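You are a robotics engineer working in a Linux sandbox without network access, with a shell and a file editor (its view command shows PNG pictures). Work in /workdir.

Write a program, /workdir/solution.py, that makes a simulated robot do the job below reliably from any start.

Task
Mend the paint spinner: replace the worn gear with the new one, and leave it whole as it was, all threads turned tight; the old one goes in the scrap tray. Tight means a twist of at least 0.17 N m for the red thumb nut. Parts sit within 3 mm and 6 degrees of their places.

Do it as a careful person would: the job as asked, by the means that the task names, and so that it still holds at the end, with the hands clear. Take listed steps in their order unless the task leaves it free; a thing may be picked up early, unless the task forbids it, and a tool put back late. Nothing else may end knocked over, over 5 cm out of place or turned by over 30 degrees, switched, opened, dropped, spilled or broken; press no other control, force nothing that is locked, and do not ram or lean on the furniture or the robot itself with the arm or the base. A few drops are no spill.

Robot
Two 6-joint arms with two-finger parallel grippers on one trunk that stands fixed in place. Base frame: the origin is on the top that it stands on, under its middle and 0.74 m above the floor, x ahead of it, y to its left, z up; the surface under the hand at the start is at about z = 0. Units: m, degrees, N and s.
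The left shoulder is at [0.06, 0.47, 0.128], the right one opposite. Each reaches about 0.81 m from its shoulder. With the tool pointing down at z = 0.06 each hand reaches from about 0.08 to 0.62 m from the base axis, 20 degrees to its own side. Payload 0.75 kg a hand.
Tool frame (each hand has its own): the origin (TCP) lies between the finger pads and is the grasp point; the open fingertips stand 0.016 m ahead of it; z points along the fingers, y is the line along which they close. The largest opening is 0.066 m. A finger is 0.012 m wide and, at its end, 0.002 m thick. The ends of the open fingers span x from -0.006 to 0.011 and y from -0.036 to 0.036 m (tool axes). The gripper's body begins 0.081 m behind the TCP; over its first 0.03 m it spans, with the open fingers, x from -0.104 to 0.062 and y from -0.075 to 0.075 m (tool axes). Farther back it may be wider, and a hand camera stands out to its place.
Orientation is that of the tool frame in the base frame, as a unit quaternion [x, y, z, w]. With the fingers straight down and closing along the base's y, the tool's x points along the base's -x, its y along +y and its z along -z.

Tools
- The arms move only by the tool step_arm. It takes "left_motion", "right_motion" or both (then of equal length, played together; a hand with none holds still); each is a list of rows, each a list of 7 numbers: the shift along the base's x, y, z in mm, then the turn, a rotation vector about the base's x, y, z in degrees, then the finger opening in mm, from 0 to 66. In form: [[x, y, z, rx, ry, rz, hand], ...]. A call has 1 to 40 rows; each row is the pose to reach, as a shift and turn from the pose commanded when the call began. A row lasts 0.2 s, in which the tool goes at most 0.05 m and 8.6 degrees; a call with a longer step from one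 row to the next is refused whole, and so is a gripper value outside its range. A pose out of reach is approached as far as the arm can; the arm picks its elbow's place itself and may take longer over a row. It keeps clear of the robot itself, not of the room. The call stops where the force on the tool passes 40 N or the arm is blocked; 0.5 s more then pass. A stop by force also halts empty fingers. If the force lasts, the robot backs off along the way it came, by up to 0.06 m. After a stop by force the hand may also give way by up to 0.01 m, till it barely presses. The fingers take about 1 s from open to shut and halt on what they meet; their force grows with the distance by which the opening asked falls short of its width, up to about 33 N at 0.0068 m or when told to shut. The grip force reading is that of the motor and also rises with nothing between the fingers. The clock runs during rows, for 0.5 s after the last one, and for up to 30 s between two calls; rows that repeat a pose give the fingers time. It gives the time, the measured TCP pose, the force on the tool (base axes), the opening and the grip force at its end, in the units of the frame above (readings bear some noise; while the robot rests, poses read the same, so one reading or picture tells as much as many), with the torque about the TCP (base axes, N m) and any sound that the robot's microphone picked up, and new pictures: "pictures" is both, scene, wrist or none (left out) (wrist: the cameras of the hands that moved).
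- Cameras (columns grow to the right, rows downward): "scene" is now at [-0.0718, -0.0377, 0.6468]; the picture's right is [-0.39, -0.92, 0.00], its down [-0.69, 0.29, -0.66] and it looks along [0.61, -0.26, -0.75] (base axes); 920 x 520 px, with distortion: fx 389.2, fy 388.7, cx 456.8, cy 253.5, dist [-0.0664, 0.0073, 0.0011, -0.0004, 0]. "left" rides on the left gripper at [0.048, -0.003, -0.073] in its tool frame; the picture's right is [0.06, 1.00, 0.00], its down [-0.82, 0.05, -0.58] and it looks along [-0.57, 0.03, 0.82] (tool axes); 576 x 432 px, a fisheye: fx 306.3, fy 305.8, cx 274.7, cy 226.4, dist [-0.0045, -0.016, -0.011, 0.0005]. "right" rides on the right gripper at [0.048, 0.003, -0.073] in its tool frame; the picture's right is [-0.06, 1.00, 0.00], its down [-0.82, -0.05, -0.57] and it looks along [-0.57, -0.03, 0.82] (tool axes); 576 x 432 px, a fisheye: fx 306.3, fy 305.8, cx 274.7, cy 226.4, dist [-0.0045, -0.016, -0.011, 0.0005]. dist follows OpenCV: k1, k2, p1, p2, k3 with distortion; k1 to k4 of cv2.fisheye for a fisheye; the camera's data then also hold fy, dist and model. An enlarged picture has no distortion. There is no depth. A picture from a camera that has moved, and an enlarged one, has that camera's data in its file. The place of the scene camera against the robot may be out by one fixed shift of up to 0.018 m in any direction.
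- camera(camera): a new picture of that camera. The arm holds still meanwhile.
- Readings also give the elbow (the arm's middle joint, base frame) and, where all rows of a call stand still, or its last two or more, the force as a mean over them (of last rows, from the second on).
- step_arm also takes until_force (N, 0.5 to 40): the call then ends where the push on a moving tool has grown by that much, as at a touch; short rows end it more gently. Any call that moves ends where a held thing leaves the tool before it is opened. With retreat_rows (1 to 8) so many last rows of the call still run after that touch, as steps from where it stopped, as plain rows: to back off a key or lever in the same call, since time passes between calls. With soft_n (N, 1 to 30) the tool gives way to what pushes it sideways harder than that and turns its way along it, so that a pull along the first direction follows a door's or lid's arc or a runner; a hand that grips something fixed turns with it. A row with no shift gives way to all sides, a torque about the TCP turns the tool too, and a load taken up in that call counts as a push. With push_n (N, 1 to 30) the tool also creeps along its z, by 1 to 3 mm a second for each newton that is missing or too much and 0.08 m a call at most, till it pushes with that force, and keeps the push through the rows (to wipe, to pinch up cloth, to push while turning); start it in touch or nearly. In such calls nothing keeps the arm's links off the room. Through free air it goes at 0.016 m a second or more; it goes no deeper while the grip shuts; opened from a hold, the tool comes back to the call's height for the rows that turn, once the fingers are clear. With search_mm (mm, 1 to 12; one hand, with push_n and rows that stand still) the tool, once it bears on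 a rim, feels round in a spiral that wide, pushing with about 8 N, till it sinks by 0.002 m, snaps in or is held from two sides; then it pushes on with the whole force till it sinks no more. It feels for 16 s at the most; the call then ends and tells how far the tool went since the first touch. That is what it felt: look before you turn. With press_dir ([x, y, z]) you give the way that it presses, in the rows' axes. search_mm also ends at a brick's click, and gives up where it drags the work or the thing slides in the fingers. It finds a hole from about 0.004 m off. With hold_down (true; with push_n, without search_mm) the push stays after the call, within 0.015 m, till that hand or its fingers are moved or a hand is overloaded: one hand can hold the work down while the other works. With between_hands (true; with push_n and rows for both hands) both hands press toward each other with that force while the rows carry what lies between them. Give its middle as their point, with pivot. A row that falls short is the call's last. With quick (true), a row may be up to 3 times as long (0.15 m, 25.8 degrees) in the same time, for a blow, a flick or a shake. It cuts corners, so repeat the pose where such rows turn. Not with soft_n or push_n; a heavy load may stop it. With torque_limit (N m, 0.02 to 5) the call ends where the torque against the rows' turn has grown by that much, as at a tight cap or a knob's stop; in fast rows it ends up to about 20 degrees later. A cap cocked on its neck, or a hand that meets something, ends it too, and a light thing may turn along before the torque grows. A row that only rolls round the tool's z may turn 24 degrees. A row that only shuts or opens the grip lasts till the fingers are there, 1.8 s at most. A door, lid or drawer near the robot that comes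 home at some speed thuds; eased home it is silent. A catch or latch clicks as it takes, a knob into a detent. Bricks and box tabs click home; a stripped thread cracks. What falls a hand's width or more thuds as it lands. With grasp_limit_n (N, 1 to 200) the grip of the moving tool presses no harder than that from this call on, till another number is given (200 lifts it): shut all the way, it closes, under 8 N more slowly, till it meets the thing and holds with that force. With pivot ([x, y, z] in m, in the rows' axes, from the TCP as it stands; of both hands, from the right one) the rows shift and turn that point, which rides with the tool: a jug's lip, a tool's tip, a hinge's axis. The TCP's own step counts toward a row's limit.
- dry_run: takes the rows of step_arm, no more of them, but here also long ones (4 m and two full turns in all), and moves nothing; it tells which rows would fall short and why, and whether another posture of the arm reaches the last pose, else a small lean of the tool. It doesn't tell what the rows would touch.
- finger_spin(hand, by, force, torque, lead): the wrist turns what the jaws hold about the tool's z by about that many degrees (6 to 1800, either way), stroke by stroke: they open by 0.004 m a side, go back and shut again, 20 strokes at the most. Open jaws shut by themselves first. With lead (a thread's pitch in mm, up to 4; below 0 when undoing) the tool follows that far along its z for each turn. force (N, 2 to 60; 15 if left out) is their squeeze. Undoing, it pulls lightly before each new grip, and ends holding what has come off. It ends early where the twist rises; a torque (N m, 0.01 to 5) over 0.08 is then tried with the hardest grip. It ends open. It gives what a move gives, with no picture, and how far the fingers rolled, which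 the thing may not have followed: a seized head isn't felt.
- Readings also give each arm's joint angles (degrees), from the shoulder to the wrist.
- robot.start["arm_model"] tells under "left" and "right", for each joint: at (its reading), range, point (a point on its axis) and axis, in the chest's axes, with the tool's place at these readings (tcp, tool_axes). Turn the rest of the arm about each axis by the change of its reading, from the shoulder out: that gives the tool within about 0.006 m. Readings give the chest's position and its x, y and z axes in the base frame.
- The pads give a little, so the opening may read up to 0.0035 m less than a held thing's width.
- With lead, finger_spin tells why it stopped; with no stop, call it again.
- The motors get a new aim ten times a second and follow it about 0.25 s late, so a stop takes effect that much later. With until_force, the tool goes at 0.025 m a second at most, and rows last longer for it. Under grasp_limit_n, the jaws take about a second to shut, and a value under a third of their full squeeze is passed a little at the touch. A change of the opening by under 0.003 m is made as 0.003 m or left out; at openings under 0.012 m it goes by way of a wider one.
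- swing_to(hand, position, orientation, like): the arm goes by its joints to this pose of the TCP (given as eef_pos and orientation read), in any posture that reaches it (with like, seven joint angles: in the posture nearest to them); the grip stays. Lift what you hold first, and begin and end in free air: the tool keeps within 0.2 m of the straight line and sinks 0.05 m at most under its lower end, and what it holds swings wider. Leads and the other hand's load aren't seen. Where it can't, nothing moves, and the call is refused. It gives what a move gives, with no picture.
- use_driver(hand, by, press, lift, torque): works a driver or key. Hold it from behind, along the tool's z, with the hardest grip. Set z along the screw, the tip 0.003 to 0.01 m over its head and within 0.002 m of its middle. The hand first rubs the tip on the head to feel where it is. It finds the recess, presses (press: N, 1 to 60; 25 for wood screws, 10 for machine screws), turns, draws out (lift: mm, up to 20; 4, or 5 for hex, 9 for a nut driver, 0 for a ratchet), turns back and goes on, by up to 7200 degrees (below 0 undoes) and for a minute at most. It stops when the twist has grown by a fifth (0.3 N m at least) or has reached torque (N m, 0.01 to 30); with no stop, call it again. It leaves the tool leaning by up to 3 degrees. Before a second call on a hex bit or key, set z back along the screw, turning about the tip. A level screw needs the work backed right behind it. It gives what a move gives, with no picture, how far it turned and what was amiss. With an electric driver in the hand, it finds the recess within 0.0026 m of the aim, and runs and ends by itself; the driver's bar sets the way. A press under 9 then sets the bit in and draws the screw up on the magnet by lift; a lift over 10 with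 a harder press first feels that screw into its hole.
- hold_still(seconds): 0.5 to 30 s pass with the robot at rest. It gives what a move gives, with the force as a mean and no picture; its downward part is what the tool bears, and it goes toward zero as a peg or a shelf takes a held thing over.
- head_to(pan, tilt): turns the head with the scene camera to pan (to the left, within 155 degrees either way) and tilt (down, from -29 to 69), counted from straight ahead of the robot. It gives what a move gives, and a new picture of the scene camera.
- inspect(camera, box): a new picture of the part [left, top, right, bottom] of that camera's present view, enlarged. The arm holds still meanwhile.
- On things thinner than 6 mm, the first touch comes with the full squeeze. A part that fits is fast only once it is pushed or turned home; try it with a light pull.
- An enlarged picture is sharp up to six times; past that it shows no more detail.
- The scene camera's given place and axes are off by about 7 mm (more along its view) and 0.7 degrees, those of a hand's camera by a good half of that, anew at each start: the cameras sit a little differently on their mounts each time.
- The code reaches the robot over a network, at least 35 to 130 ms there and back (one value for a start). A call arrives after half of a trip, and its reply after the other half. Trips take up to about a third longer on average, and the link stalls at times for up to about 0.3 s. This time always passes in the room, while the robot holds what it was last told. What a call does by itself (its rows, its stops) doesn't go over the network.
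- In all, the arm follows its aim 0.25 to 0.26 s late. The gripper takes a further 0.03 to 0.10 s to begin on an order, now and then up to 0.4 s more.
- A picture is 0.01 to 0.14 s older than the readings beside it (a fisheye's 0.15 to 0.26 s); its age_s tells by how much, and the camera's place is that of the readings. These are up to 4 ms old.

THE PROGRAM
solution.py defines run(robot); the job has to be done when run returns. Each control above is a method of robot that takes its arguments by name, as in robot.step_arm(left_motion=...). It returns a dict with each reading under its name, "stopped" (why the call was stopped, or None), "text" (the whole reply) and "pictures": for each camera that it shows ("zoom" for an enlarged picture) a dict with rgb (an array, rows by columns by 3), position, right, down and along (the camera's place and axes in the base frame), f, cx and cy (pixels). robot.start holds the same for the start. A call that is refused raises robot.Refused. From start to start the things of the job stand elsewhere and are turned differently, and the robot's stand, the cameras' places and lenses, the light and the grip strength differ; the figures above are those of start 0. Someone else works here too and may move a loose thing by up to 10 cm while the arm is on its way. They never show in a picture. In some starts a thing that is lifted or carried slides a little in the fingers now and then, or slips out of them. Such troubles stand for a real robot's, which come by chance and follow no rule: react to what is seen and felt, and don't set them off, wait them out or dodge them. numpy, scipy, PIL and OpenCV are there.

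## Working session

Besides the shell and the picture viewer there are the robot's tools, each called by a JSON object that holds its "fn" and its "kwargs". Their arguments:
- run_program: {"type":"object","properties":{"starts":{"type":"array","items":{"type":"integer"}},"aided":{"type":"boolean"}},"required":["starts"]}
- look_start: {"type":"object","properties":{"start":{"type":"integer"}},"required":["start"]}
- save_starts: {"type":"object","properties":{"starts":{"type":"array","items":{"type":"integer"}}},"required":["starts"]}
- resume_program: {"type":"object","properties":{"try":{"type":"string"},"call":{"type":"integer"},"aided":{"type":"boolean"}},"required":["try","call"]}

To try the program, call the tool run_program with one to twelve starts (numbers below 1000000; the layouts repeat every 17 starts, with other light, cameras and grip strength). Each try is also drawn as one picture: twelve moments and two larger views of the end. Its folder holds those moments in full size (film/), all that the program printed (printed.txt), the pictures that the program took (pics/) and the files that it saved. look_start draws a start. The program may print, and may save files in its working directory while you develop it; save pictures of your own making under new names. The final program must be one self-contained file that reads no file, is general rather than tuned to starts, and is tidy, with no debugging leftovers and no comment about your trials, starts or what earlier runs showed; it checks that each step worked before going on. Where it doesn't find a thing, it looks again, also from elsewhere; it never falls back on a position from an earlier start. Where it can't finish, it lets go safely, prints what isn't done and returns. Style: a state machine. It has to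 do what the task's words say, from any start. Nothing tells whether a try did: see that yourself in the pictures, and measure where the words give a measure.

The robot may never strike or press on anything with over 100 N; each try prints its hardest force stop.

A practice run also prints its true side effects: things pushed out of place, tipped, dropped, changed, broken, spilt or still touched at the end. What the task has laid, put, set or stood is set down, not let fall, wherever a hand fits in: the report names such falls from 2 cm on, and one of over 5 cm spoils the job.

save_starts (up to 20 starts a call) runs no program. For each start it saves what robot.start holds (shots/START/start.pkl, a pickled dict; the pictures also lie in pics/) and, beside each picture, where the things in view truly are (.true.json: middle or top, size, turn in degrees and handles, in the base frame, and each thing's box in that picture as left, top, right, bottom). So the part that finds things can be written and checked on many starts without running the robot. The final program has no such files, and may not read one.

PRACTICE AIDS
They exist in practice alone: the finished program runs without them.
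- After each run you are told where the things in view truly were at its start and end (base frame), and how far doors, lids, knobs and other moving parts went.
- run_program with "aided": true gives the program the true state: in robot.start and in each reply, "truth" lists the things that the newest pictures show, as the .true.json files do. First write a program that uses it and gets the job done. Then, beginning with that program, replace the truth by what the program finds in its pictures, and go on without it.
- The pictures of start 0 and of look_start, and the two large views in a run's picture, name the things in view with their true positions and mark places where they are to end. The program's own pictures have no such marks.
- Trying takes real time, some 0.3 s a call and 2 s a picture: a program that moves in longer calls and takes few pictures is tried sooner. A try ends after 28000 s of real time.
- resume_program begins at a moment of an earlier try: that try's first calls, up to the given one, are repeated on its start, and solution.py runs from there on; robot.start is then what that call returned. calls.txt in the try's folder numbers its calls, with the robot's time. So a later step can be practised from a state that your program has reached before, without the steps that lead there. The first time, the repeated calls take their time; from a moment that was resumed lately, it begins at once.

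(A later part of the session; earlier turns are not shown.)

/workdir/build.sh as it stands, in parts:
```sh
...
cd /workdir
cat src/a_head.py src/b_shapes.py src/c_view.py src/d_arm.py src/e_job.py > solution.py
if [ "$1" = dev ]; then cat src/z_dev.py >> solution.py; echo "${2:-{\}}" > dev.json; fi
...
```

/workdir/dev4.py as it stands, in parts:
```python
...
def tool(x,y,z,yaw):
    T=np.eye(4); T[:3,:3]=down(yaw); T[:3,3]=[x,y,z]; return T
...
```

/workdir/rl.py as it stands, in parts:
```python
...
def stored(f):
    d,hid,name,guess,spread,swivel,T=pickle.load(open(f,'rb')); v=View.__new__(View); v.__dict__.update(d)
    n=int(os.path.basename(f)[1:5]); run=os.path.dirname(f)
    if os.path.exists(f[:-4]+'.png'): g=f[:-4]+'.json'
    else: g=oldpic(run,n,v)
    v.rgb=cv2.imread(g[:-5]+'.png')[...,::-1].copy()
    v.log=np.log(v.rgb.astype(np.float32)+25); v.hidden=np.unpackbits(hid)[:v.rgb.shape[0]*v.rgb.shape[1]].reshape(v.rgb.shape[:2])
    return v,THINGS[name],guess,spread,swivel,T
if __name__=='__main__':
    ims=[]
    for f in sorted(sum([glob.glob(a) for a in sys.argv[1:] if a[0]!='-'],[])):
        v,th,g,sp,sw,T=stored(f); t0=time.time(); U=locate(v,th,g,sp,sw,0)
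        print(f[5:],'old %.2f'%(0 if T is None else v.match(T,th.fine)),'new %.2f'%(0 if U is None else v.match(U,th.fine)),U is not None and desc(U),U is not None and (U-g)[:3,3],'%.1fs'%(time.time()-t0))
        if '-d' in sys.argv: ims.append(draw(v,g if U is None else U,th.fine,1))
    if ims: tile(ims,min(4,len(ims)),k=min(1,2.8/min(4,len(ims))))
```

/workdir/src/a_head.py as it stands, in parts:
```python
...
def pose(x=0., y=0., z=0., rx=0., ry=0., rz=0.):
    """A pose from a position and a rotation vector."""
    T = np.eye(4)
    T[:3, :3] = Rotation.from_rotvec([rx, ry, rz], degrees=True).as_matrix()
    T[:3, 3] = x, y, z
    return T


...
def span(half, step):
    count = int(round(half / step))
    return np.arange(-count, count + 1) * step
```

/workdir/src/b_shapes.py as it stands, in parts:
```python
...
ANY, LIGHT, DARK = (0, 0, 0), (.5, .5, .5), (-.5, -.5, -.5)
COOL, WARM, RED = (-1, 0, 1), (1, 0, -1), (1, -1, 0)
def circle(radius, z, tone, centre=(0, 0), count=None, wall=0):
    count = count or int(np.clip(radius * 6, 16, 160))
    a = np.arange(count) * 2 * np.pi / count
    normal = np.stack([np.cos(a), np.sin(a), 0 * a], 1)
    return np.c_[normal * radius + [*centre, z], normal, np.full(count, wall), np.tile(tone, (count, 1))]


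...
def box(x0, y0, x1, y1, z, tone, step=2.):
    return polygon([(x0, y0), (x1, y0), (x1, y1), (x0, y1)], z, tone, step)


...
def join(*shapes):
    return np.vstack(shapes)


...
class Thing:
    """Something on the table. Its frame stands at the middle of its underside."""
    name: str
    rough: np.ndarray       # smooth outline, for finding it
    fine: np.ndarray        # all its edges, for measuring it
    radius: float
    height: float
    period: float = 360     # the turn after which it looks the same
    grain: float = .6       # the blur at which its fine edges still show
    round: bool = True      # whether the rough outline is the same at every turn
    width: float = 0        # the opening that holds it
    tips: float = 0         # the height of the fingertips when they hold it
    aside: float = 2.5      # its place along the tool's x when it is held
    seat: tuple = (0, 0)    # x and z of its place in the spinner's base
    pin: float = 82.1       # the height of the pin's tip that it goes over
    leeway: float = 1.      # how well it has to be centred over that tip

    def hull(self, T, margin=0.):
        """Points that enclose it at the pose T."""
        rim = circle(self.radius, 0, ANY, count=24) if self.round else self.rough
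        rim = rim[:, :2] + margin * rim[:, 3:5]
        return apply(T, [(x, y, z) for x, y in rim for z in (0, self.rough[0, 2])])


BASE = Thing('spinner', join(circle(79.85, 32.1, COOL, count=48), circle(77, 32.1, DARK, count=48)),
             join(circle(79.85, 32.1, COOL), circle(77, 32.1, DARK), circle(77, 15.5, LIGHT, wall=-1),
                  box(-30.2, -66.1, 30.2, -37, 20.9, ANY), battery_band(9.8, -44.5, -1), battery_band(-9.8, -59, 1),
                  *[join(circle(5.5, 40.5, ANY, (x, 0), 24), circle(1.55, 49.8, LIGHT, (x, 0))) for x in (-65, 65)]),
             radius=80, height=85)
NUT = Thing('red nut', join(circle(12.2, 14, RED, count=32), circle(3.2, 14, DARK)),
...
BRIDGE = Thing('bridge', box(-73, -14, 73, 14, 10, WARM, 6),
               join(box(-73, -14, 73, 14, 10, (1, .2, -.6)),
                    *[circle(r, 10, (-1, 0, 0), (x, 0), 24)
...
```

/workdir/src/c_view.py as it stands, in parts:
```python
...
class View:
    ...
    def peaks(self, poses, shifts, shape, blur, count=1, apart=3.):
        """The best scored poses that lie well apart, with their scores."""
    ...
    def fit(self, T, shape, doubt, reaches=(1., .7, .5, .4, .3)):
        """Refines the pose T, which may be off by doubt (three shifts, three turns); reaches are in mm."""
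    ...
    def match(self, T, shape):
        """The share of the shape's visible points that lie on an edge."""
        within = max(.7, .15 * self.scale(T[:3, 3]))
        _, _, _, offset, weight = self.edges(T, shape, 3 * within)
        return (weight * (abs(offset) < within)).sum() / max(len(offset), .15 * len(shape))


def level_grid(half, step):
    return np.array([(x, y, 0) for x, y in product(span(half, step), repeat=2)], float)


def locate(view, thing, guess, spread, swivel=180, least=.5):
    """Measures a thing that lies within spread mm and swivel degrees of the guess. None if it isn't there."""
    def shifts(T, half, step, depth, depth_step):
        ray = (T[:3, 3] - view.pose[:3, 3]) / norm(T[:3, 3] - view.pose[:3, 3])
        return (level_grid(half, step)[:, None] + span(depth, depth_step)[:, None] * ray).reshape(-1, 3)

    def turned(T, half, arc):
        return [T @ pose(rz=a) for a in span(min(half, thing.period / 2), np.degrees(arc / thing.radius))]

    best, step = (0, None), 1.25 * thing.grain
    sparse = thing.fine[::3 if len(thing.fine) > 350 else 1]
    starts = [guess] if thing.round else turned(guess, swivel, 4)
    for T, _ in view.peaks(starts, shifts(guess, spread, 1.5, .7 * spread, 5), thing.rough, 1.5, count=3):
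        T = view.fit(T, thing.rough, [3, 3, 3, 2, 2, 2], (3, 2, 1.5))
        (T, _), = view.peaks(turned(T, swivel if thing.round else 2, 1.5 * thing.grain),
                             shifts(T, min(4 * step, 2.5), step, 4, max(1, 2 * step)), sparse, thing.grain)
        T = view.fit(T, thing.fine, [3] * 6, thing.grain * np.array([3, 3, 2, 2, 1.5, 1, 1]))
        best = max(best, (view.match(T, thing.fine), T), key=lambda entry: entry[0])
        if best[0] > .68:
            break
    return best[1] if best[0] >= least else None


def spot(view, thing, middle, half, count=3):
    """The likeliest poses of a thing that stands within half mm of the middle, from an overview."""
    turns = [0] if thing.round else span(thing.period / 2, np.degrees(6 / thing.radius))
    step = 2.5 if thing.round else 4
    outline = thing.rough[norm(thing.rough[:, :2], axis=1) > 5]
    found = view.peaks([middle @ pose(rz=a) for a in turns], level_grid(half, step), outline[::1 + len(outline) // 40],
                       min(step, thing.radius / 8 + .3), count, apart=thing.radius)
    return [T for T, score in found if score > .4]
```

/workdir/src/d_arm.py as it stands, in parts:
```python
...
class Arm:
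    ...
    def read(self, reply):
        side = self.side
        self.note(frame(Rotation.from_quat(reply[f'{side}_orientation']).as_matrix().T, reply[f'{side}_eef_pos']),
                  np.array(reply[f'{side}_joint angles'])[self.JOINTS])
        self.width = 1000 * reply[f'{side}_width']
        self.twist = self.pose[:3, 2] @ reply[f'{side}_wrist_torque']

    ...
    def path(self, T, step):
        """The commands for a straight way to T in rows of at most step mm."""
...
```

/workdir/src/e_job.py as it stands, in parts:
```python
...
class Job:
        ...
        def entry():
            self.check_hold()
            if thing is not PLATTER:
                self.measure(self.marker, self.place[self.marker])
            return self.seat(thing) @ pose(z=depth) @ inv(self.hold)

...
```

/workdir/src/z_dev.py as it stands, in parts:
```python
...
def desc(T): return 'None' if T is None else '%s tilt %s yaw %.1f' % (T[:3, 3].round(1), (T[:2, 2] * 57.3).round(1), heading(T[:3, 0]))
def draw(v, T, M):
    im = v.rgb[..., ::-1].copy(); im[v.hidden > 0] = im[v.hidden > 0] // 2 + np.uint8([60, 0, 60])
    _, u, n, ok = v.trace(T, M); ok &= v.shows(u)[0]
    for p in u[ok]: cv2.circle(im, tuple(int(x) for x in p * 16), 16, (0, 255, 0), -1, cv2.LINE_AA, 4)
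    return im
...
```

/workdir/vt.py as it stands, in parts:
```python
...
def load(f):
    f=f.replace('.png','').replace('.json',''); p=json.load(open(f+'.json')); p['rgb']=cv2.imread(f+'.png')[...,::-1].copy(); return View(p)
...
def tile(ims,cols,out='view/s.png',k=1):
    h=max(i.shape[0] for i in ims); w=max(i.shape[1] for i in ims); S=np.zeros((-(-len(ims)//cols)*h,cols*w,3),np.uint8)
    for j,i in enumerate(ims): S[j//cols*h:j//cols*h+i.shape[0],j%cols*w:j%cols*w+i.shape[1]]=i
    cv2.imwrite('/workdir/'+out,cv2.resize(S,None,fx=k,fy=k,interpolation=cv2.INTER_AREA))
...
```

```bash
cd /workdir; grep -v "move\|settle\|press" runs/018_start0/printed.txt | cut -c1-150 | sed -n '126,150p'; grep "new gear\|hold" runs/018_start7/printed.txt | cut -c1-150 | sed -n '10,26p'; ls runs/018_start0/v*new*.png | head -8; python3 rl.py runs/018_start0/v02[01]*_new.pkl runs/018_start0/v026[25]_spinner.pkl runs/018_start7/v0309_new.pkl runs/018_start7/v0308_spinner.pkl -d
```

```text
[206 353s]   see scrap tray m 0.88 [ 304.8 -294.3   10.8] tilt [-0.3 -0. ] yaw 20.5 d [0.1 0.4 0.1] 0.1s
[206 353s] STATE PICK new gear real 1228
[208 356s]   see new gear m 1.00 [ 442.4 -135.9    8.8] tilt [-0.2 -0. ] yaw -2.3 d [-2.2  0.1  0.8] 0.4s
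[211 362s]   see new gear m 0.99 [ 441.5 -136.2    8. ] tilt [0.1 0. ] yaw -2.3 d [-0.9 -0.2 -0.8] 0.4s
[214 366s]     grip [ 442.2 -134.3   33. ] e [ 0.1 -0.   0.3 -0.  -0.  -0. ] w 14.1 F [2.1, 1.1, 0.1] q7 -0.0 lag 0.01 tw 0.03
[216 369s]   see new gear m 0.82 [ 440.5 -134.7  111.4] tilt [ 0.  -0.3] yaw -2.4 d [-0.6  1.2 -0. ] 0.3s
[216 369s]   hold [ 1.3  0.2 25.1] tilt [-0.1  0.1] yaw -136.3
[216 369s] STATE FIT new gear real 1266
[218 372s]   see spinner m 0.83 [300.  -76.1   6.9] tilt [-0.1 -0.4] yaw -96.5 d [0.1 0.  0. ] 8.5s
[219 372s]   see new gear m 0.93 [298.6 -76.  108.3] tilt [-0.1 -0.3] yaw 44.5 d [ 0.  -0.4  0.2] 0.4s
[219 372s]   hold [ 1.3  0.2 25.1] tilt [-0.1  0. ] yaw -140.9
[220 372s]   see spinner m 0.79 [300.  -76.2   6.9] tilt [-0.  -0.3] yaw -96.5 d [-0.  -0.1  0. ] 0.5s
[223 389s]   see new gear m 0.41 [291.4 -95.7  87.8] tilt [ 0.5 -9.6] yaw -91.2 d [-2.   2.8  6.9] 0.8s
[223 389s]   hold [ 1.3  0.2 25.1] tilt [-0.1  0. ] yaw -140.9
FIT: the new gear is not where it should be
[224 393s] STATE FIT new gear real 1374
[226 399s]   see spinner m 0.79 [299.8 -76.3   6.7] tilt [-0.1 -0.2] yaw -96.4 d [-0.2 -0.1 -0.2] 7.8s
[227 399s]   see new gear m 0.38 [302.4 -83.8 109.5] tilt [2.1 6.2] yaw 39.7 d [-1.6 -4.3  6.4] 0.9s
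[227 399s]   hold [ 1.3  0.2 25.1] tilt [-0.1  0. ] yaw -140.9
FIT: the new gear is not where it should be
[227 399s] STATE FIT new gear real 1427
[229 409s]   see spinner m 0.79 [299.7 -76.5   6.8] tilt [-0.1 -0.2] yaw -96.4 d [-0.1 -0.2  0. ] 8.1s
[230 409s]   see new gear m 0.41 [302.7 -83.5 109.1] tilt [1.2 7.2] yaw 47.7 d [-0.7 -3.4  6.1] 0.9s
[230 409s]   hold [ 1.3  0.2 25.1] tilt [-0.1  0. ] yaw -140.9
FIT: the new gear is not where it should be
[276 495s]   hold [ 3.6 -0.4 22.9] tilt [ 0.2 -0. ] yaw 1.1
[287 506s] STATE PICK new gear real 1705
[289 508s]   see new gear m 1.00 [398.7 -98.2   8.1] tilt [-0.1  0. ] yaw -3.9 d [ 1.5 -0.2  0.1] 0.5s
[292 514s]   see new gear m 1.00 [398.6 -98.7   7.7] tilt [-0.1  0.1] yaw -4.0 d [-0.1 -0.5 -0.4] 0.4s
[298 522s]   see new gear m 0.96 [397.  -98.  112.7] tilt [-0.5  0.1] yaw -4.3 d [-0.6  1.   0.4] 0.3s
[298 522s]   hold [ 1.8 -0.5 23.4] tilt [-0.3 -0.6] yaw -127.8
[298 522s] STATE FIT new gear real 1744
[301 524s]   see new gear m 0.91 [271.1  -4.5 113.5] tilt [-0.8 -0.6] yaw 21.5 d [ 0.6 -0.1  0.2] 0.4s
[301 524s]   hold [ 1.8 -0.5 23.5] tilt [-0.3 -0.5] yaw -127.8
[305 541s]   see new gear m 0.38 [263.2 -34.1  68.2] tilt [ 6.2 -6. ] yaw -109.2 d [-2.4  1.1  3.7] 0.9s
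[305 541s]   hold [ 1.8 -0.5 23.5] tilt [-0.3 -0.5] yaw -127.8
FIT: the new gear is not where it should be
[306 545s] STATE FIT new gear real 1825
[309 550s]   see new gear m 0.46 [271.9 -10.1 113.8] tilt [3.9 7.7] yaw 21.7 d [-1.9 -3.3  5.7] 0.9s
[309 550s]   hold [ 1.8 -0.5 23.5] tilt [-0.3 -0.5] yaw -127.8
FIT: the new gear is not where it should be
[309 550s] STATE FIT new gear real 1869
runs/018_start0/v0208_new.png
runs/018_start0/v0211_new.png
runs/018_start0/v0216_new.png
runs/018_start0/v0219_new.png
runs/018_start0/v0223_new.png
runs/018_start0/v0227_new.png
runs/018_start0/v0230_new.png
runs/018_start0/v0233_new.png
018_start0/v0208_new.pkl old 1.00 new 1.00 [ 442.4  -135.93    8.81] tilt [-0.15 -0.01] yaw -2.3 [-2.17  0.05  0.81] 0.6s
018_start0/v0211_new.pkl old 0.99 new 0.99 [ 441.5  -136.18    8.04] tilt [0.12 0.02] yaw -2.3 [-0.9  -0.25 -0.77] 0.4s
018_start0/v0216_new.pkl old 0.82 new 0.82 [ 440.53 -134.68  111.43] tilt [ 0.03 -0.32] yaw -2.4 [-0.59  1.23 -0.  ] 0.4s
018_start0/v0219_new.pkl old 0.93 new 0.93 [298.59 -76.03 108.33] tilt [-0.09 -0.35] yaw 44.5 [ 0.05 -0.36  0.2 ] 0.3s
018_start0/v0262_spinner.pkl old 0.70 new 0.70 [300.11 -76.49   6.88] tilt [-0.07 -0.56] yaw -160.6 [ 0.01 -0.17  0.1 ] 8.6s
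018_start0/v0265_spinner.pkl old 0.83 new 0.83 [300.21 -76.93   6.74] tilt [-0.32 -0.18] yaw 83.5 [ 0.1  -0.44 -0.14] 8.0s
018_start7/v0308_spinner.pkl old 0.81 new 0.81 [273.73  -5.94   6.18] tilt [-0.21 -0.1 ] yaw -106.7 [ 0.21 -0.01 -0.04] 8.1s
018_start7/v0309_new.pkl old 0.46 new 0.46 [271.91 -10.11 113.85] tilt [3.87 7.75] yaw 21.7 [-1.91 -3.33  5.67] 1.0s
```

View /workdir/view/s.png

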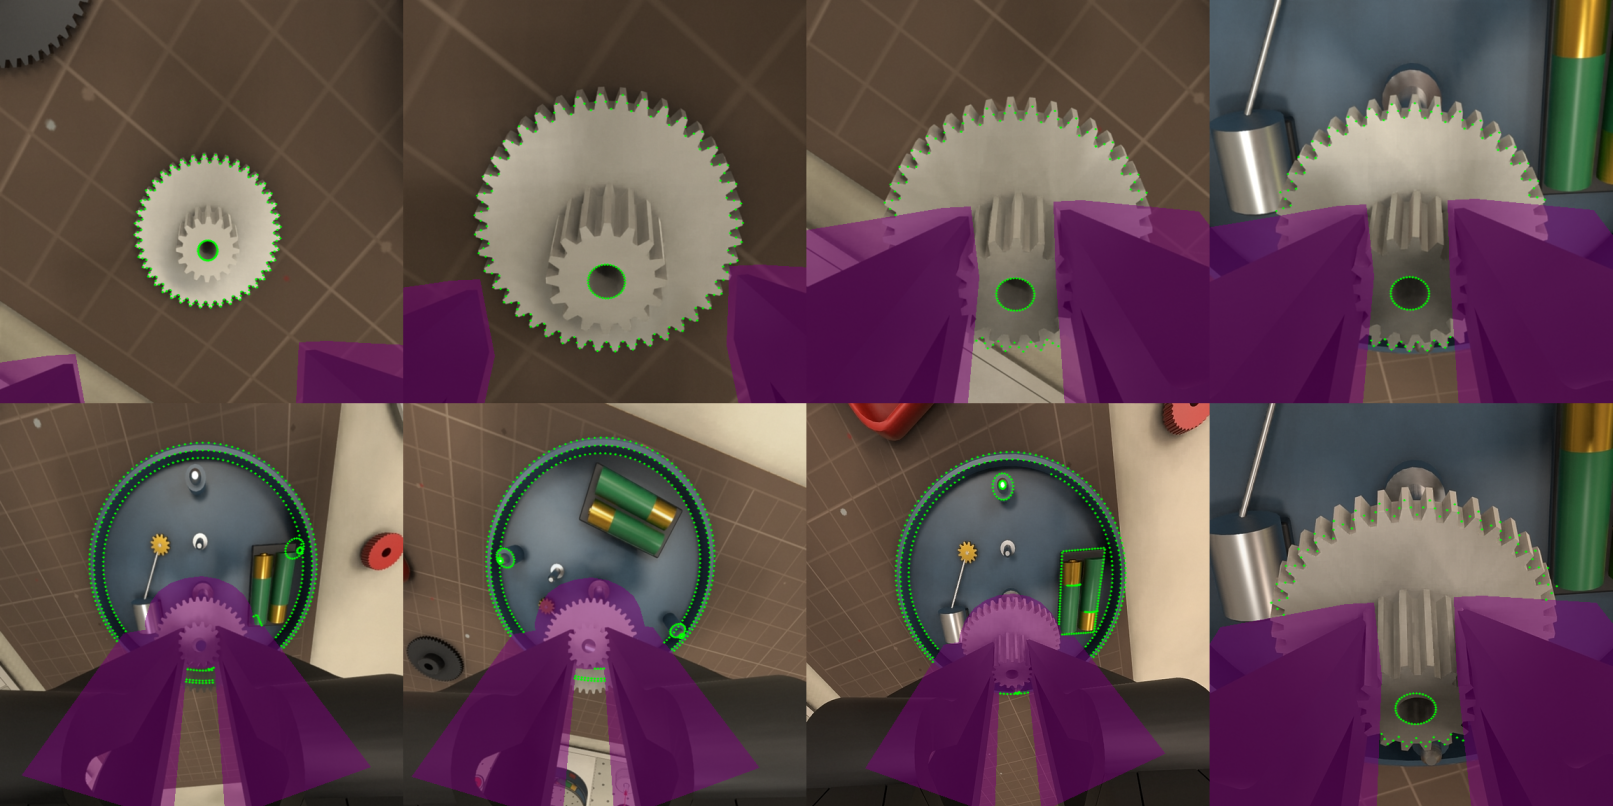

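```bash
cd /workdir; python3 - <<'E'
p='src/c_view.py'; s=open(p).read()
a=s.index("def locate("); b=s.index("def spot(")
s=s[:a]+'''def locate(view, thing, guess, spread, least=.58):
    """Measures a thing that lies within spread mm of the guess. None if it isn't there."""
    def shifts(T, half, step, depth, depth_step):
        ray = (T[:3, 3] - view.pose[:3, 3]) / norm(T[:3, 3] - view.pose[:3, 3])
        return (level_grid(half, step)[:, None] + span(depth, depth_step)[:, None] * ray).reshape(-1, 3)

    def turned(T, half, arc):
        return [T @ pose(rz=a) for a in span(min(half, thing.period / 2), np.degrees(arc / thing.radius))]

    def starts():
        """Ever bolder first guesses, each with how far its turn may be off."""
        yield guess, 5
        for half, swivel in [(8, 8), (spread, 180)][:1 + (spread > 8)]:
            poses = [guess] if thing.round else turned(guess, swivel, 4)
            for T, _ in view.peaks(poses, shifts(guess, half, 1.5 if thing.round else 2.5, .7 * half, 5), thing.rough, 1.5, 3):
                T = view.fit(T, thing.rough, [3, 3, 3] + [thing.radius / 40] * 3, (3, 2, 1.5))
                yield T, 180 if thing.round else 2

    best, step = (0, None), 1.25 * thing.grain
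    sparse = thing.fine[::3 if len(thing.fine) > 350 else 1]
    for T, swivel in starts():
        poses = turned(T, swivel, 1.5 * thing.grain)
        nearby = shifts(T, min(4 * step, 2.5), step, 4, max(1, 2 * step)) if len(poses) < 100 else level_grid(step, step)
        (T, _), = view.peaks(poses, nearby, sparse, thing.grain)
        T = view.fit(T, join(thing.fine, *thing.rims), [3] * 6, thing.grain * np.array([3, 3, 2, 2, 1.5, 1, 1]))
        best = max(best, (view.match(T, thing.fine), T), key=lambda entry: entry[0])
        if best[0] > .7:
            break
    return best[1] if best[0] >= least else None


'''+s[b:]
s=s.replace("max(len(offset), .15 * len(shape))","max(len(offset), .3 * len(shape))")
open(p,'w').write(s)
p='src/b_shapes.py'; s=open(p).read()
s=s.replace('''    period: float = 360 ''','''    rims: tuple = ()        # further edges, which help to measure it but not to tell its turn
    period: float = 360 ''')
s=s.replace('''             join(circle(79.85, 32.1, COOL), circle(77, 32.1, DARK), circle(77, 15.5, LIGHT, wall=-1),
                  box(''','''             join(box(''')
s=s.replace("             radius=80, height=85)","             radius=80, height=85,\n             rims=(circle(79.85, 32.1, COOL), circle(77, 32.1, DARK), circle(77, 15.5, LIGHT, wall=-1)))")
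open(p,'w').write(s)
p='rl.py'; s=open(p).read()
a=s.index("if __name__")
s=s[:a]+'''if __name__=='__main__':
    ims=[]; stat={}
    for f in sorted(sum([glob.glob(a) for a in sys.argv[1:] if a[0]!='-'],[])):
        v,th,g,sp,sw,T=stored(f); t0=time.time(); U=locate(v,th,g,sp,0); m=0 if U is None else v.match(U,th.fine); dt=time.time()-t0
        d=9 if T is None or U is None else norm((U-T)[:3,3]); stat.setdefault(th.name,[]).append((m,dt))
        if '-q' not in sys.argv or m<.62 or d>.4: print(f[5:],'old %.2f'%(0 if T is None else v.match(T,th.fine)),'new %.2f'%m,U is not None and desc(U),U is not None and (U-g)[:3,3],'moved %.1f %.1fs'%(d,dt))
        if '-d' in sys.argv: ims.append(draw(v,g if U is None else U,th.fine,1))
    for k,x in stat.items(): x=np.array(x); print(k,len(x),np.percentile(x[:,0],[0,10,50,100]),'t',np.percentile(x[:,1],[50,100]))
    if ims: tile(ims,min(4,len(ims)),k=min(1,2.8/min(4,len(ims))))
'''
open(p,'w').write(s)
E
python3 rl.py 'runs/018_start*/v*.pkl' -q 2>&1 | cut -c1-170 | tail -70
```

```text
018_start0/v0223_new.pkl old 0.41 new 0.39 [291.29 -96.15  87.32] tilt [ 1.78 -8.27] yaw -91.7 [-2.09  2.33  6.46] moved 0.6 1.1s
018_start0/v0227_new.pkl old 0.38 new 0.35 [302.85 -83.33 108.28] tilt [1.33 7.16] yaw 47.7 [-1.19 -3.81  5.23] moved 1.4 1.0s
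018_start0/v0230_new.pkl old 0.41 new 0.39 [302.68 -83.57 109.24] tilt [1.33 7.07] yaw 47.8 [-0.75 -3.42  6.26] moved 0.2 1.2s
018_start0/v0233_new.pkl old 0.40 new 0.45 [302.7  -83.87 109.51] tilt [0.29 6.31] yaw 38.7 [-0.61 -3.69  5.99] moved 0.3 1.3s
018_start0/v0236_new.pkl old 0.40 new 0.40 [302.17 -84.18 109.28] tilt [1.07 7.05] yaw 47.7 [-0.84 -3.78  5.67] moved 0.3 1.4s
018_start0/v0239_new.pkl old 0.39 new 0.38 [301.95 -83.84 110.22] tilt [0.71 6.42] yaw 47.7 [-0.51 -3.24  6.45] moved 0.2 1.4s
018_start0/v0242_new.pkl old 0.42 new 0.40 [301.73 -83.87 110.21] tilt [1.21 6.97] yaw 47.8 [-0.93 -3.82  5.57] moved 0.9 1.3s
018_start0/v0245_new.pkl old 0.73 new 0.40 [301.52 -84.24 111.29] tilt [1.68 7.05] yaw 48.1 [-0.78 -3.85  6.32] moved 2.9 1.3s
018_start0/v0249_new.pkl old 0.37 new 0.30 [ 301.45 -111.09   59.78] tilt [-0.15 -3.54] yaw -96.3 [ 3.29 -1.16 -0.7 ] moved 4.7 1.2s
018_start0/v0253_spinner.pkl old 0.28 new 0.60 [300.14 -76.46   6.84] tilt [-0.09 -0.32] yaw -96.5 [ 0.28 -0.47 -0.13] moved 0.0 2.5s
018_start0/v0254_new.pkl old 0.28 new 0.24 [302.19 -81.9  107.14] tilt [ 2.96 18.43] yaw 45.0 [1.71 0.87 0.18] moved 4.6 1.2s
018_start0/v0257_new.pkl old 0.29 new 0.26 [302.41 -79.25  98.88] tilt [13.73  9.24] yaw -13.3 [ 5.3   2.8  -8.83] moved 5.8 1.2s
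018_start0/v0260_new.pkl old 0.25 new 0.23 [308.06 -83.36 103.45] tilt [ 0.86 17.69] yaw 45.7 [ 7.07  0.93 -3.04] moved 8.1 1.0s
018_start0/v0262_spinner.pkl old 0.19 new 0.60 [300.11 -76.54   6.89] tilt [-0.09 -0.31] yaw -96.5 [ 0.   -0.22  0.1 ] moved 0.1 2.3s
018_start0/v0263_new.pkl old 0.28 new 0.26 [299.2  -79.7  104.27] tilt [ 0.74 18.27] yaw 46.2 [-0.41  3.3  -2.42] moved 1.4 1.1s
018_start0/v0266_new.pkl old 0.31 new 0.29 [301.14 -80.72 104.66] tilt [16.15  8.53] yaw -18.1 [ 3.57  2.06 -2.85] moved 0.9 1.1s
018_start7/v0174_black.pkl old 0.42 new 0.72 [273.26  -6.27  30.79] tilt [-0.11 -0.14] yaw -104.4 [-0.16 -0.27  0.2 ] moved 2.0 0.2s
018_start7/v0184_black.pkl old 0.38 new 0.73 [273.6   -6.26  30.62] tilt [-0.12 -0.07] yaw -104.4 [ 0.35 -0.59  0.39] moved 3.4 0.2s
018_start7/v0194_black.pkl old 0.38 new 0.74 [273.24  -6.33  30.67] tilt [-0.12 -0.09] yaw -104.5 [-0.08 -0.4   0.13] moved 3.3 0.2s
018_start7/v0204_black.pkl old 0.37 new 0.73 [272.9   -6.93  30.71] tilt [0.03 0.06] yaw -104.5 [-0.65 -0.7   0.09] moved 2.9 0.2s
018_start7/v0214_black.pkl old 0.43 new 0.74 [273.14  -6.34  30.62] tilt [-0.15 -0.1 ] yaw -104.5 [-0.34 -0.46  0.34] moved 1.6 0.2s
018_start7/v0224_black.pkl old 0.41 new 0.72 [273.49  -6.46  30.5 ] tilt [-0.14 -0.05] yaw -104.5 [ 0.09 -0.65  0.19] moved 2.7 0.3s
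018_start7/v0234_black.pkl old 0.38 new 0.73 [271.92  -7.97  30.82] tilt [0.26 0.26] yaw -104.4 [-1.65 -2.35  0.69] moved 2.8 0.6s
018_start7/v0305_new.pkl old 0.38 new 0.41 [263.74 -32.29  70.32] tilt [ 2.17 -8.19] yaw -105.9 [-1.84  2.91  5.8 ] moved 2.8 1.0s
018_start7/v0309_new.pkl old 0.46 new 0.43 [272.06  -9.89 114.25] tilt [2.93 6.25] yaw 21.6 [-1.77 -3.12  6.07] moved 0.5 0.9s
018_start7/v0312_new.pkl old 0.45 new 0.45 [271.97  -9.52 114.8 ] tilt [2.92 6.13] yaw 21.5 [-1.65 -2.65  6.22] moved 0.4 1.0s
018_start7/v0315_new.pkl old 0.44 new 0.43 [272.16  -9.52 115.57] tilt [2.51 6.3 ] yaw 21.6 [-1.34 -3.16  6.28] moved 0.1 1.2s
018_start7/v0318_new.pkl old 0.43 new 0.41 [271.71  -9.88 115.41] tilt [2.61 6.25] yaw 21.8 [-1.47 -2.77  6.65] moved 0.2 1.2s
018_start7/v0321_new.pkl old 0.42 new 0.44 [271.55 -10.3  116.11] tilt [3.08 6.2 ] yaw 21.8 [-1.72 -2.86  6.36] moved 0.0 1.1s
platter 48 [0.96 0.97 1.   1.  ] t [0.12 1.02]
red nut 28 [0.82 0.88 0.95 0.98] t [0.22 0.35]
spinner 35 [0.6  0.65 0.77 0.86] t [0.21 2.49]
bridge 12 [0.74 0.77 0.84 0.97] t [0.24 0.28]
black gear 25 [0.72 0.73 0.75 0.93] t [0.26 0.81]
worn gear 10 [0.72 0.77 0.85 0.92] t [0.27 0.33]
scrap tray 4 [0.84 0.84 0.85 0.88] t [0.04 0.12]
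new gear 28 [0.23 0.26 0.41 1.  ] t [1.06 1.4 ]
```

```bash
cd /workdir; cat > g10.py <<'E'
from rl import *
ims=[]
for f in ['runs/018_start0/v0223_new.pkl','runs/018_start0/v0227_new.pkl','runs/018_start0/v0233_new.pkl','runs/018_start0/v0263_new.pkl','runs/018_start7/v0305_new.pkl','runs/018_start7/v0309_new.pkl']:
    v,th,g,sp,sw,T=stored(f)
    ck=sorted(glob.glob(os.path.dirname(f)+'/ck*.pkl'))[-1]
    class Un(pickle.Unpickler):
        def persistent_load(s,p): return p
    d,a,_,_=Un(open(ck,'rb')).load(); tool=v.pose@inv(a['true_mount']); hold=inv(tool)@g; res=[]
    for p in (0,-8,8,-16,16,-24,24,-32,32):
        G=tool@pose(2.5,0,12,ry=p)@pose(-2.5,0,-12)@hold; U=locate(v,th,G,8,0); res.append((v.match(U,th.fine),p,U))
    print(f,['%d:%.2f'%(p,m) for m,p,_ in res]); m,p,U=max(res,key=lambda r:r[0]); print('    ',desc(inv(tool)@U@pose(rx=180)))
    ims.append(draw(v,U,th.fine,1))
tile(ims,3,k=.7)
E
python3 g10.py
```

```text
runs/018_start0/v0223_new.pkl ['0:0.39', '-8:0.26', '8:0.70', '-16:0.26', '16:0.71', '-24:0.25', '24:0.70', '-32:0.26', '32:0.43']
     [ 6.17  0.4  21.64] tilt [16.11  1.4 ] yaw -134.8
runs/018_start0/v0227_new.pkl ['0:0.35', '-8:0.25', '8:0.74', '-16:0.26', '16:0.73', '-24:0.26', '24:0.74', '-32:0.28', '32:0.32']
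     [ 6.19  0.33 21.71] tilt [16.17  0.79] yaw -143.4
runs/018_start0/v0233_new.pkl ['0:0.45', '-8:0.28', '8:0.72', '-16:0.24', '16:0.71', '-24:0.28', '24:0.72', '-32:0.24', '32:0.35']
     [ 6.19  0.27 21.74] tilt [16.14  0.55] yaw -143.3
runs/018_start0/v0263_new.pkl ['0:0.26', '-8:0.22', '8:0.23', '-16:0.26', '16:0.28', '-24:0.28', '24:0.29', '-32:0.33', '32:0.25']
     [-7.97 -0.18 39.18] tilt [-15.1   -1.08] yaw -141.8
runs/018_start7/v0305_new.pkl ['0:0.41', '-8:0.32', '8:0.67', '-16:0.36', '16:0.70', '-24:0.25', '24:0.46', '-32:0.27', '32:0.42']
     [ 5.7 -0.4 20.7] tilt [15.21 -0.03] yaw -126.8
runs/018_start7/v0309_new.pkl ['0:0.43', '-8:0.33', '8:0.72', '-16:0.25', '16:0.75', '-24:0.25', '24:0.50', '-32:0.30', '32:0.42']
     [ 5.73 -0.31 20.71] tilt [15.27  0.12] yaw -126.9
```

View /workdir/view/s.png

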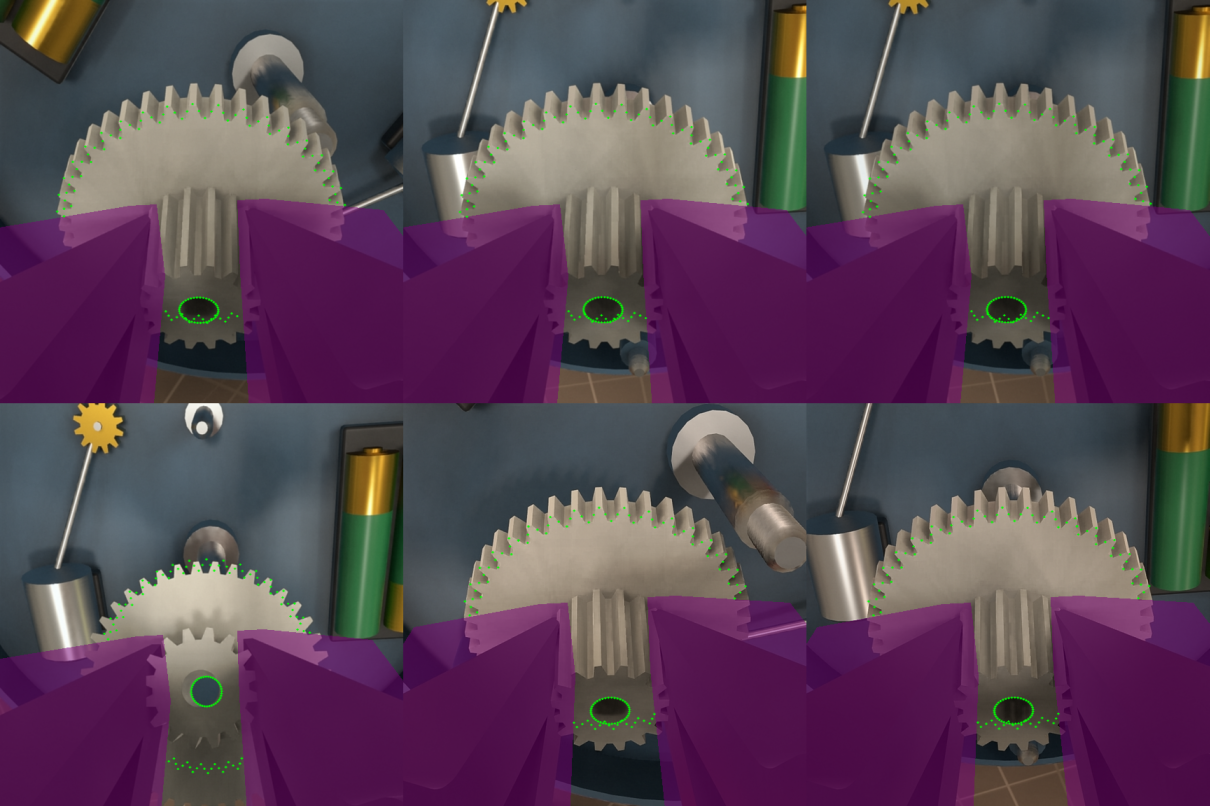

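```bash
cd /workdir && ls && cat build.sh && wc -l src/* && cat src/a_head.py src/b_shapes.py
```

```text
a2.py
baseT.pkl
build.sh
cam.py
dev.json
dev2.py
dev3.py
dev4.py
devlib.py
e1.py
e10.py
e11.py
e12.py
e2.py
e3.py
e4.py
e5.py
e6.py
e7.py
e8.py
e9.py
g1.py
g10.py
g2.py
g3.py
g4.py
g5.py
g6.py
g7.py
g8.py
g9.py
kin.py
pics
plot.py
rl.py
runs
shots
solution.py
src
start0
tools_sheet.py
view
vis0.py
vt.py
#!/bin/bash
# build.sh dev '{json}' | final
cd /workdir
cat src/a_head.py src/b_shapes.py src/c_view.py src/d_arm.py src/e_job.py > solution.py
if [ "$1" = dev ]; then cat src/z_dev.py >> solution.py; echo "${2:-{\}}" > dev.json; fi
python3 -c "import ast;ast.parse(open('solution.py').read())" && wc -l solution.py && cat dev.json
   80 src/a_head.py
  113 src/b_shapes.py
  176 src/c_view.py
  213 src/d_arm.py
  404 src/e_job.py
   84 src/z_dev.py
 1070 total
"""Mends the paint spinner: strips it, scraps the worn gear, fits the new one and builds it up again.

Lengths are in mm and angles in degrees. Poses are 4 x 4 matrices in the frame of the arm's readings.
"""
from dataclasses import dataclass
from enum import Enum, auto
from itertools import product

import cv2
import numpy as np
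from numpy.linalg import inv, norm
from scipy.optimize import least_squares
from scipy.spatial.transform import Rotation


# ---------------------------------------------------------------------------------------- poses

def pose(x=0., y=0., z=0., rx=0., ry=0., rz=0.):
    """A pose from a position and a rotation vector."""
    T = np.eye(4)
    T[:3, :3] = Rotation.from_rotvec([rx, ry, rz], degrees=True).as_matrix()
    T[:3, 3] = x, y, z
    return T


def down(x, y, z, yaw):
    """The tool pointing down, with its x axis (the camera's side) along the azimuth yaw."""
    return pose(x, y, z, rz=yaw) @ pose(rx=180)


def gap(A, B):
    """The shift and the turn, in base axes, that lead from pose B to pose A."""
    turn = Rotation.from_matrix(A[:3, :3] @ B[:3, :3].T).as_rotvec(degrees=True)
    return np.r_[A[:3, 3] - B[:3, 3], turn]


def moved(T, shift=(0, 0, 0), turn=(0, 0, 0)):
    """T shifted, and turned about its own origin, in base axes."""
    out = pose(0, 0, 0, *turn) @ T
    out[:3, 3] = T[:3, 3] + shift
    return out


def raised(T, by):
    return moved(T, (0, 0, by))


def apply(T, points):
    return np.asarray(points, float) @ T[:3, :3].T + T[:3, 3]


def frame(axes, origin):
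    """A pose from three rounded axes and an origin in metres."""
    u, _, v = np.linalg.svd(np.array(axes, float).T)
    T = np.eye(4)
    T[:3, :3], T[:3, 3] = u @ v, np.array(origin) * 1000
    return T


def heading(vector):
    return np.degrees(np.arctan2(vector[1], vector[0]))


def facing(T, yaw):
    """T turned about its own z, which points up, until its x has this heading."""
    return T @ pose(rz=yaw - heading(T[:3, 0]))


def angle(a, b):
    return np.degrees(np.arctan2(norm(np.cross(a, b)), a @ b))


def wrap(value, period=360):
    return (value + period / 2) % period - period / 2


def span(half, step):
    count = int(round(half / step))
    return np.arange(-count, count + 1) * step


# --------------------------------------------------------------------------------------- shapes
# A shape is a table of edge points: place, outward normal, wall (the point shows only where its
# wall faces the camera) and tone (how the colour inside differs from the colour outside).

ANY, LIGHT, DARK = (0, 0, 0), (.5, .5, .5), (-.5, -.5, -.5)
COOL, WARM, RED = (-1, 0, 1), (1, 0, -1), (1, -1, 0)


def circle(radius, z, tone, centre=(0, 0), count=None, wall=0):
    count = count or int(np.clip(radius * 6, 16, 160))
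    a = np.arange(count) * 2 * np.pi / count
    normal = np.stack([np.cos(a), np.sin(a), 0 * a], 1)
    return np.c_[normal * radius + [*centre, z], normal, np.full(count, wall), np.tile(tone, (count, 1))]


def polygon(corners, z, tone, step=2.):
    corners, rows = np.array(corners, float), []
    for a, b in zip(corners, np.roll(corners, -1, 0)):
        along, count = (b - a) / norm(b - a), max(1, round(norm(b - a) / step))
        rows += [[*(a + (b - a) * (k + .5) / count), z, along[1], -along[0], 0, 0, *tone] for k in range(count)]
    return np.array(rows)


def box(x0, y0, x1, y1, z, tone, step=2.):
    return polygon([(x0, y0), (x1, y0), (x1, y1), (x0, y1)], z, tone, step)


def teeth(count, tip, root, tip_width, root_width, z, tone):
    profile = (root, -root_width), (tip, -tip_width), (tip, tip_width), (root, root_width)
    polar = [(r, 2 * np.pi * k / count + w / 2 / r) for k in range(count) for r, w in profile]
    return polygon([(r * np.cos(a), r * np.sin(a)) for r, a in polar], z, tone, 9)


def join(*shapes):
    return np.vstack(shapes)


def battery_band(x, y, green_side):
    a = np.radians(span(40, 8))
    return np.c_[0 * a + x, y + 7 * np.sin(a), 24.3 + 7 * np.cos(a),
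                 np.tile([-green_side, 0, 0, 0, -1, 1, 0], (len(a), 1))]


def compound_gear(tone):
    return dict(rough=join(circle(21, 5.2, tone, count=40), circle(2.7, 21, DARK)),
                fine=join(teeth(42, 22, 20, .94, 2.1, 5.2, tone), circle(2.72, 21, DARK, count=40)),
                radius=22, height=21, period=360 / 42, grain=.25,
                width=14, tips=8, seat=(34, 17.3), pin=45.5, leeway=.6)


@dataclass(eq=False)
class Thing:
    """Something on the table. Its frame stands at the middle of its underside."""
    name: str
    rough: np.ndarray       # smooth outline, for finding it
    fine: np.ndarray        # all its edges, for measuring it
    radius: float
    height: float
    rims: tuple = ()        # further edges, which help to measure it but not to tell its turn
    period: float = 360     # the turn after which it looks the same
    grain: float = .6       # the blur at which its fine edges still show
    round: bool = True      # whether the rough outline is the same at every turn
    width: float = 0        # the opening that holds it
    tips: float = 0         # the height of the fingertips when they hold it
    aside: float = 2.5      # its place along the tool's x when it is held
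    seat: tuple = (0, 0)    # x and z of its place in the spinner's base
    pin: float = 82.1       # the height of the pin's tip that it goes over
    leeway: float = 1.      # how well it has to be centred over that tip

    def hull(self, T, margin=0.):
        """Points that enclose it at the pose T."""
        rim = circle(self.radius, 0, ANY, count=24) if self.round else self.rough
        rim = rim[:, :2] + margin * rim[:, 3:5]
        return apply(T, [(x, y, z) for x, y in rim for z in (0, self.rough[0, 2])])


BASE = Thing('spinner', join(circle(79.85, 32.1, COOL, count=48), circle(77, 32.1, DARK, count=48)),
             join(box(-30.2, -66.1, 30.2, -37, 20.9, ANY), battery_band(9.8, -44.5, -1), battery_band(-9.8, -59, 1),
                  *[join(circle(5.5, 40.5, ANY, (x, 0), 24), circle(1.55, 49.8, LIGHT, (x, 0))) for x in (-65, 65)]),
             radius=80, height=85,
             rims=(circle(79.85, 32.1, COOL), circle(77, 32.1, DARK), circle(77, 15.5, LIGHT, wall=-1)))
NUT = Thing('red nut', join(circle(12.2, 14, RED, count=32), circle(3.2, 14, DARK)),
            join(teeth(36, 12.5, 11.83, .61, 1.4, 14, RED), circle(3.23, 14, DARK, count=40)),
            radius=13, height=14, period=10, grain=.2, width=24, tips=3, aside=0, seat=(0, 70.5), leeway=.5)
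DOTS = [(r * np.cos(2 * np.pi * k / count), r * np.sin(2 * np.pi * k / count))
        for r, count in ((40, 12), (56, 12), (70, 24)) for k in range(count)]
PLATTER = Thing('platter', circle(79.5, 6, (-.6, .3, 1), count=64),
                join(*[circle(1.62, 6, DARK, dot, 8) for dot in DOTS]),
                radius=80, height=20, period=30, grain=.7, width=31.5, tips=8.5, seat=(0, 50.5), leeway=.8)
BRIDGE = Thing('bridge', box(-73, -14, 73, 14, 10, WARM, 6),
               join(box(-73, -14, 73, 14, 10, (1, .2, -.6)),
                    *[circle(r, 10, (-1, 0, 0), (x, 0), 24)
                      for x, r in ((-65, 3.17), (-34, 2.77), (0, 4.2), (34, 2.77), (65, 3.17))]),
               radius=75, height=10, period=180, round=False, width=27.5, tips=1.5, seat=(0, 40.5))
BLACK = Thing('black gear', circle(26, 4.9, DARK, count=48),
              join(teeth(52, 27, 25.2, .97, 2.06, 4.9, ANY), circle(4.2, 15, ANY, count=40)),
              radius=27, height=15, period=360 / 52, grain=.25, width=18.5, tips=6.5, seat=(0, 24.2))
WORN = Thing('worn gear', **compound_gear((.6, .8, -.6)))
NEW = Thing('new gear', **compound_gear((.2, .5, .8)))
TRAY_RIM = box(-54, -54, 54, 54, 26, RED, 8)
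TRAY = Thing('scrap tray', TRAY_RIM, TRAY_RIM, radius=72, height=26, period=90, grain=1.5, round=False)
BOARD_RIM = box(-150, -380, 150, 380, 8, DARK, 30)

# The edges of the fingers' inner faces when they are wide open, in the tool's x and z.
FINGER_EDGES = join(*[polygon([(-9.3, -38), (7.5, 16), (-1.7, 16)], y, DARK, 1.)[56:] for y in (-33, 33)])


def finger_hulls(opening):
    """Points in the tool's frame that enclose each finger."""
    corners = (-3, -.7, 17), (9.5, -.7, 17), (9.5, 3.5, 17), (24, -.7, -18), (23, 12, -18), (-11.5, -.5, -50), (10, 25, -50)
    return [[(x, side * (opening / 2 + y), z) for x, y, z in corners] for side in (-1, 1)]
```

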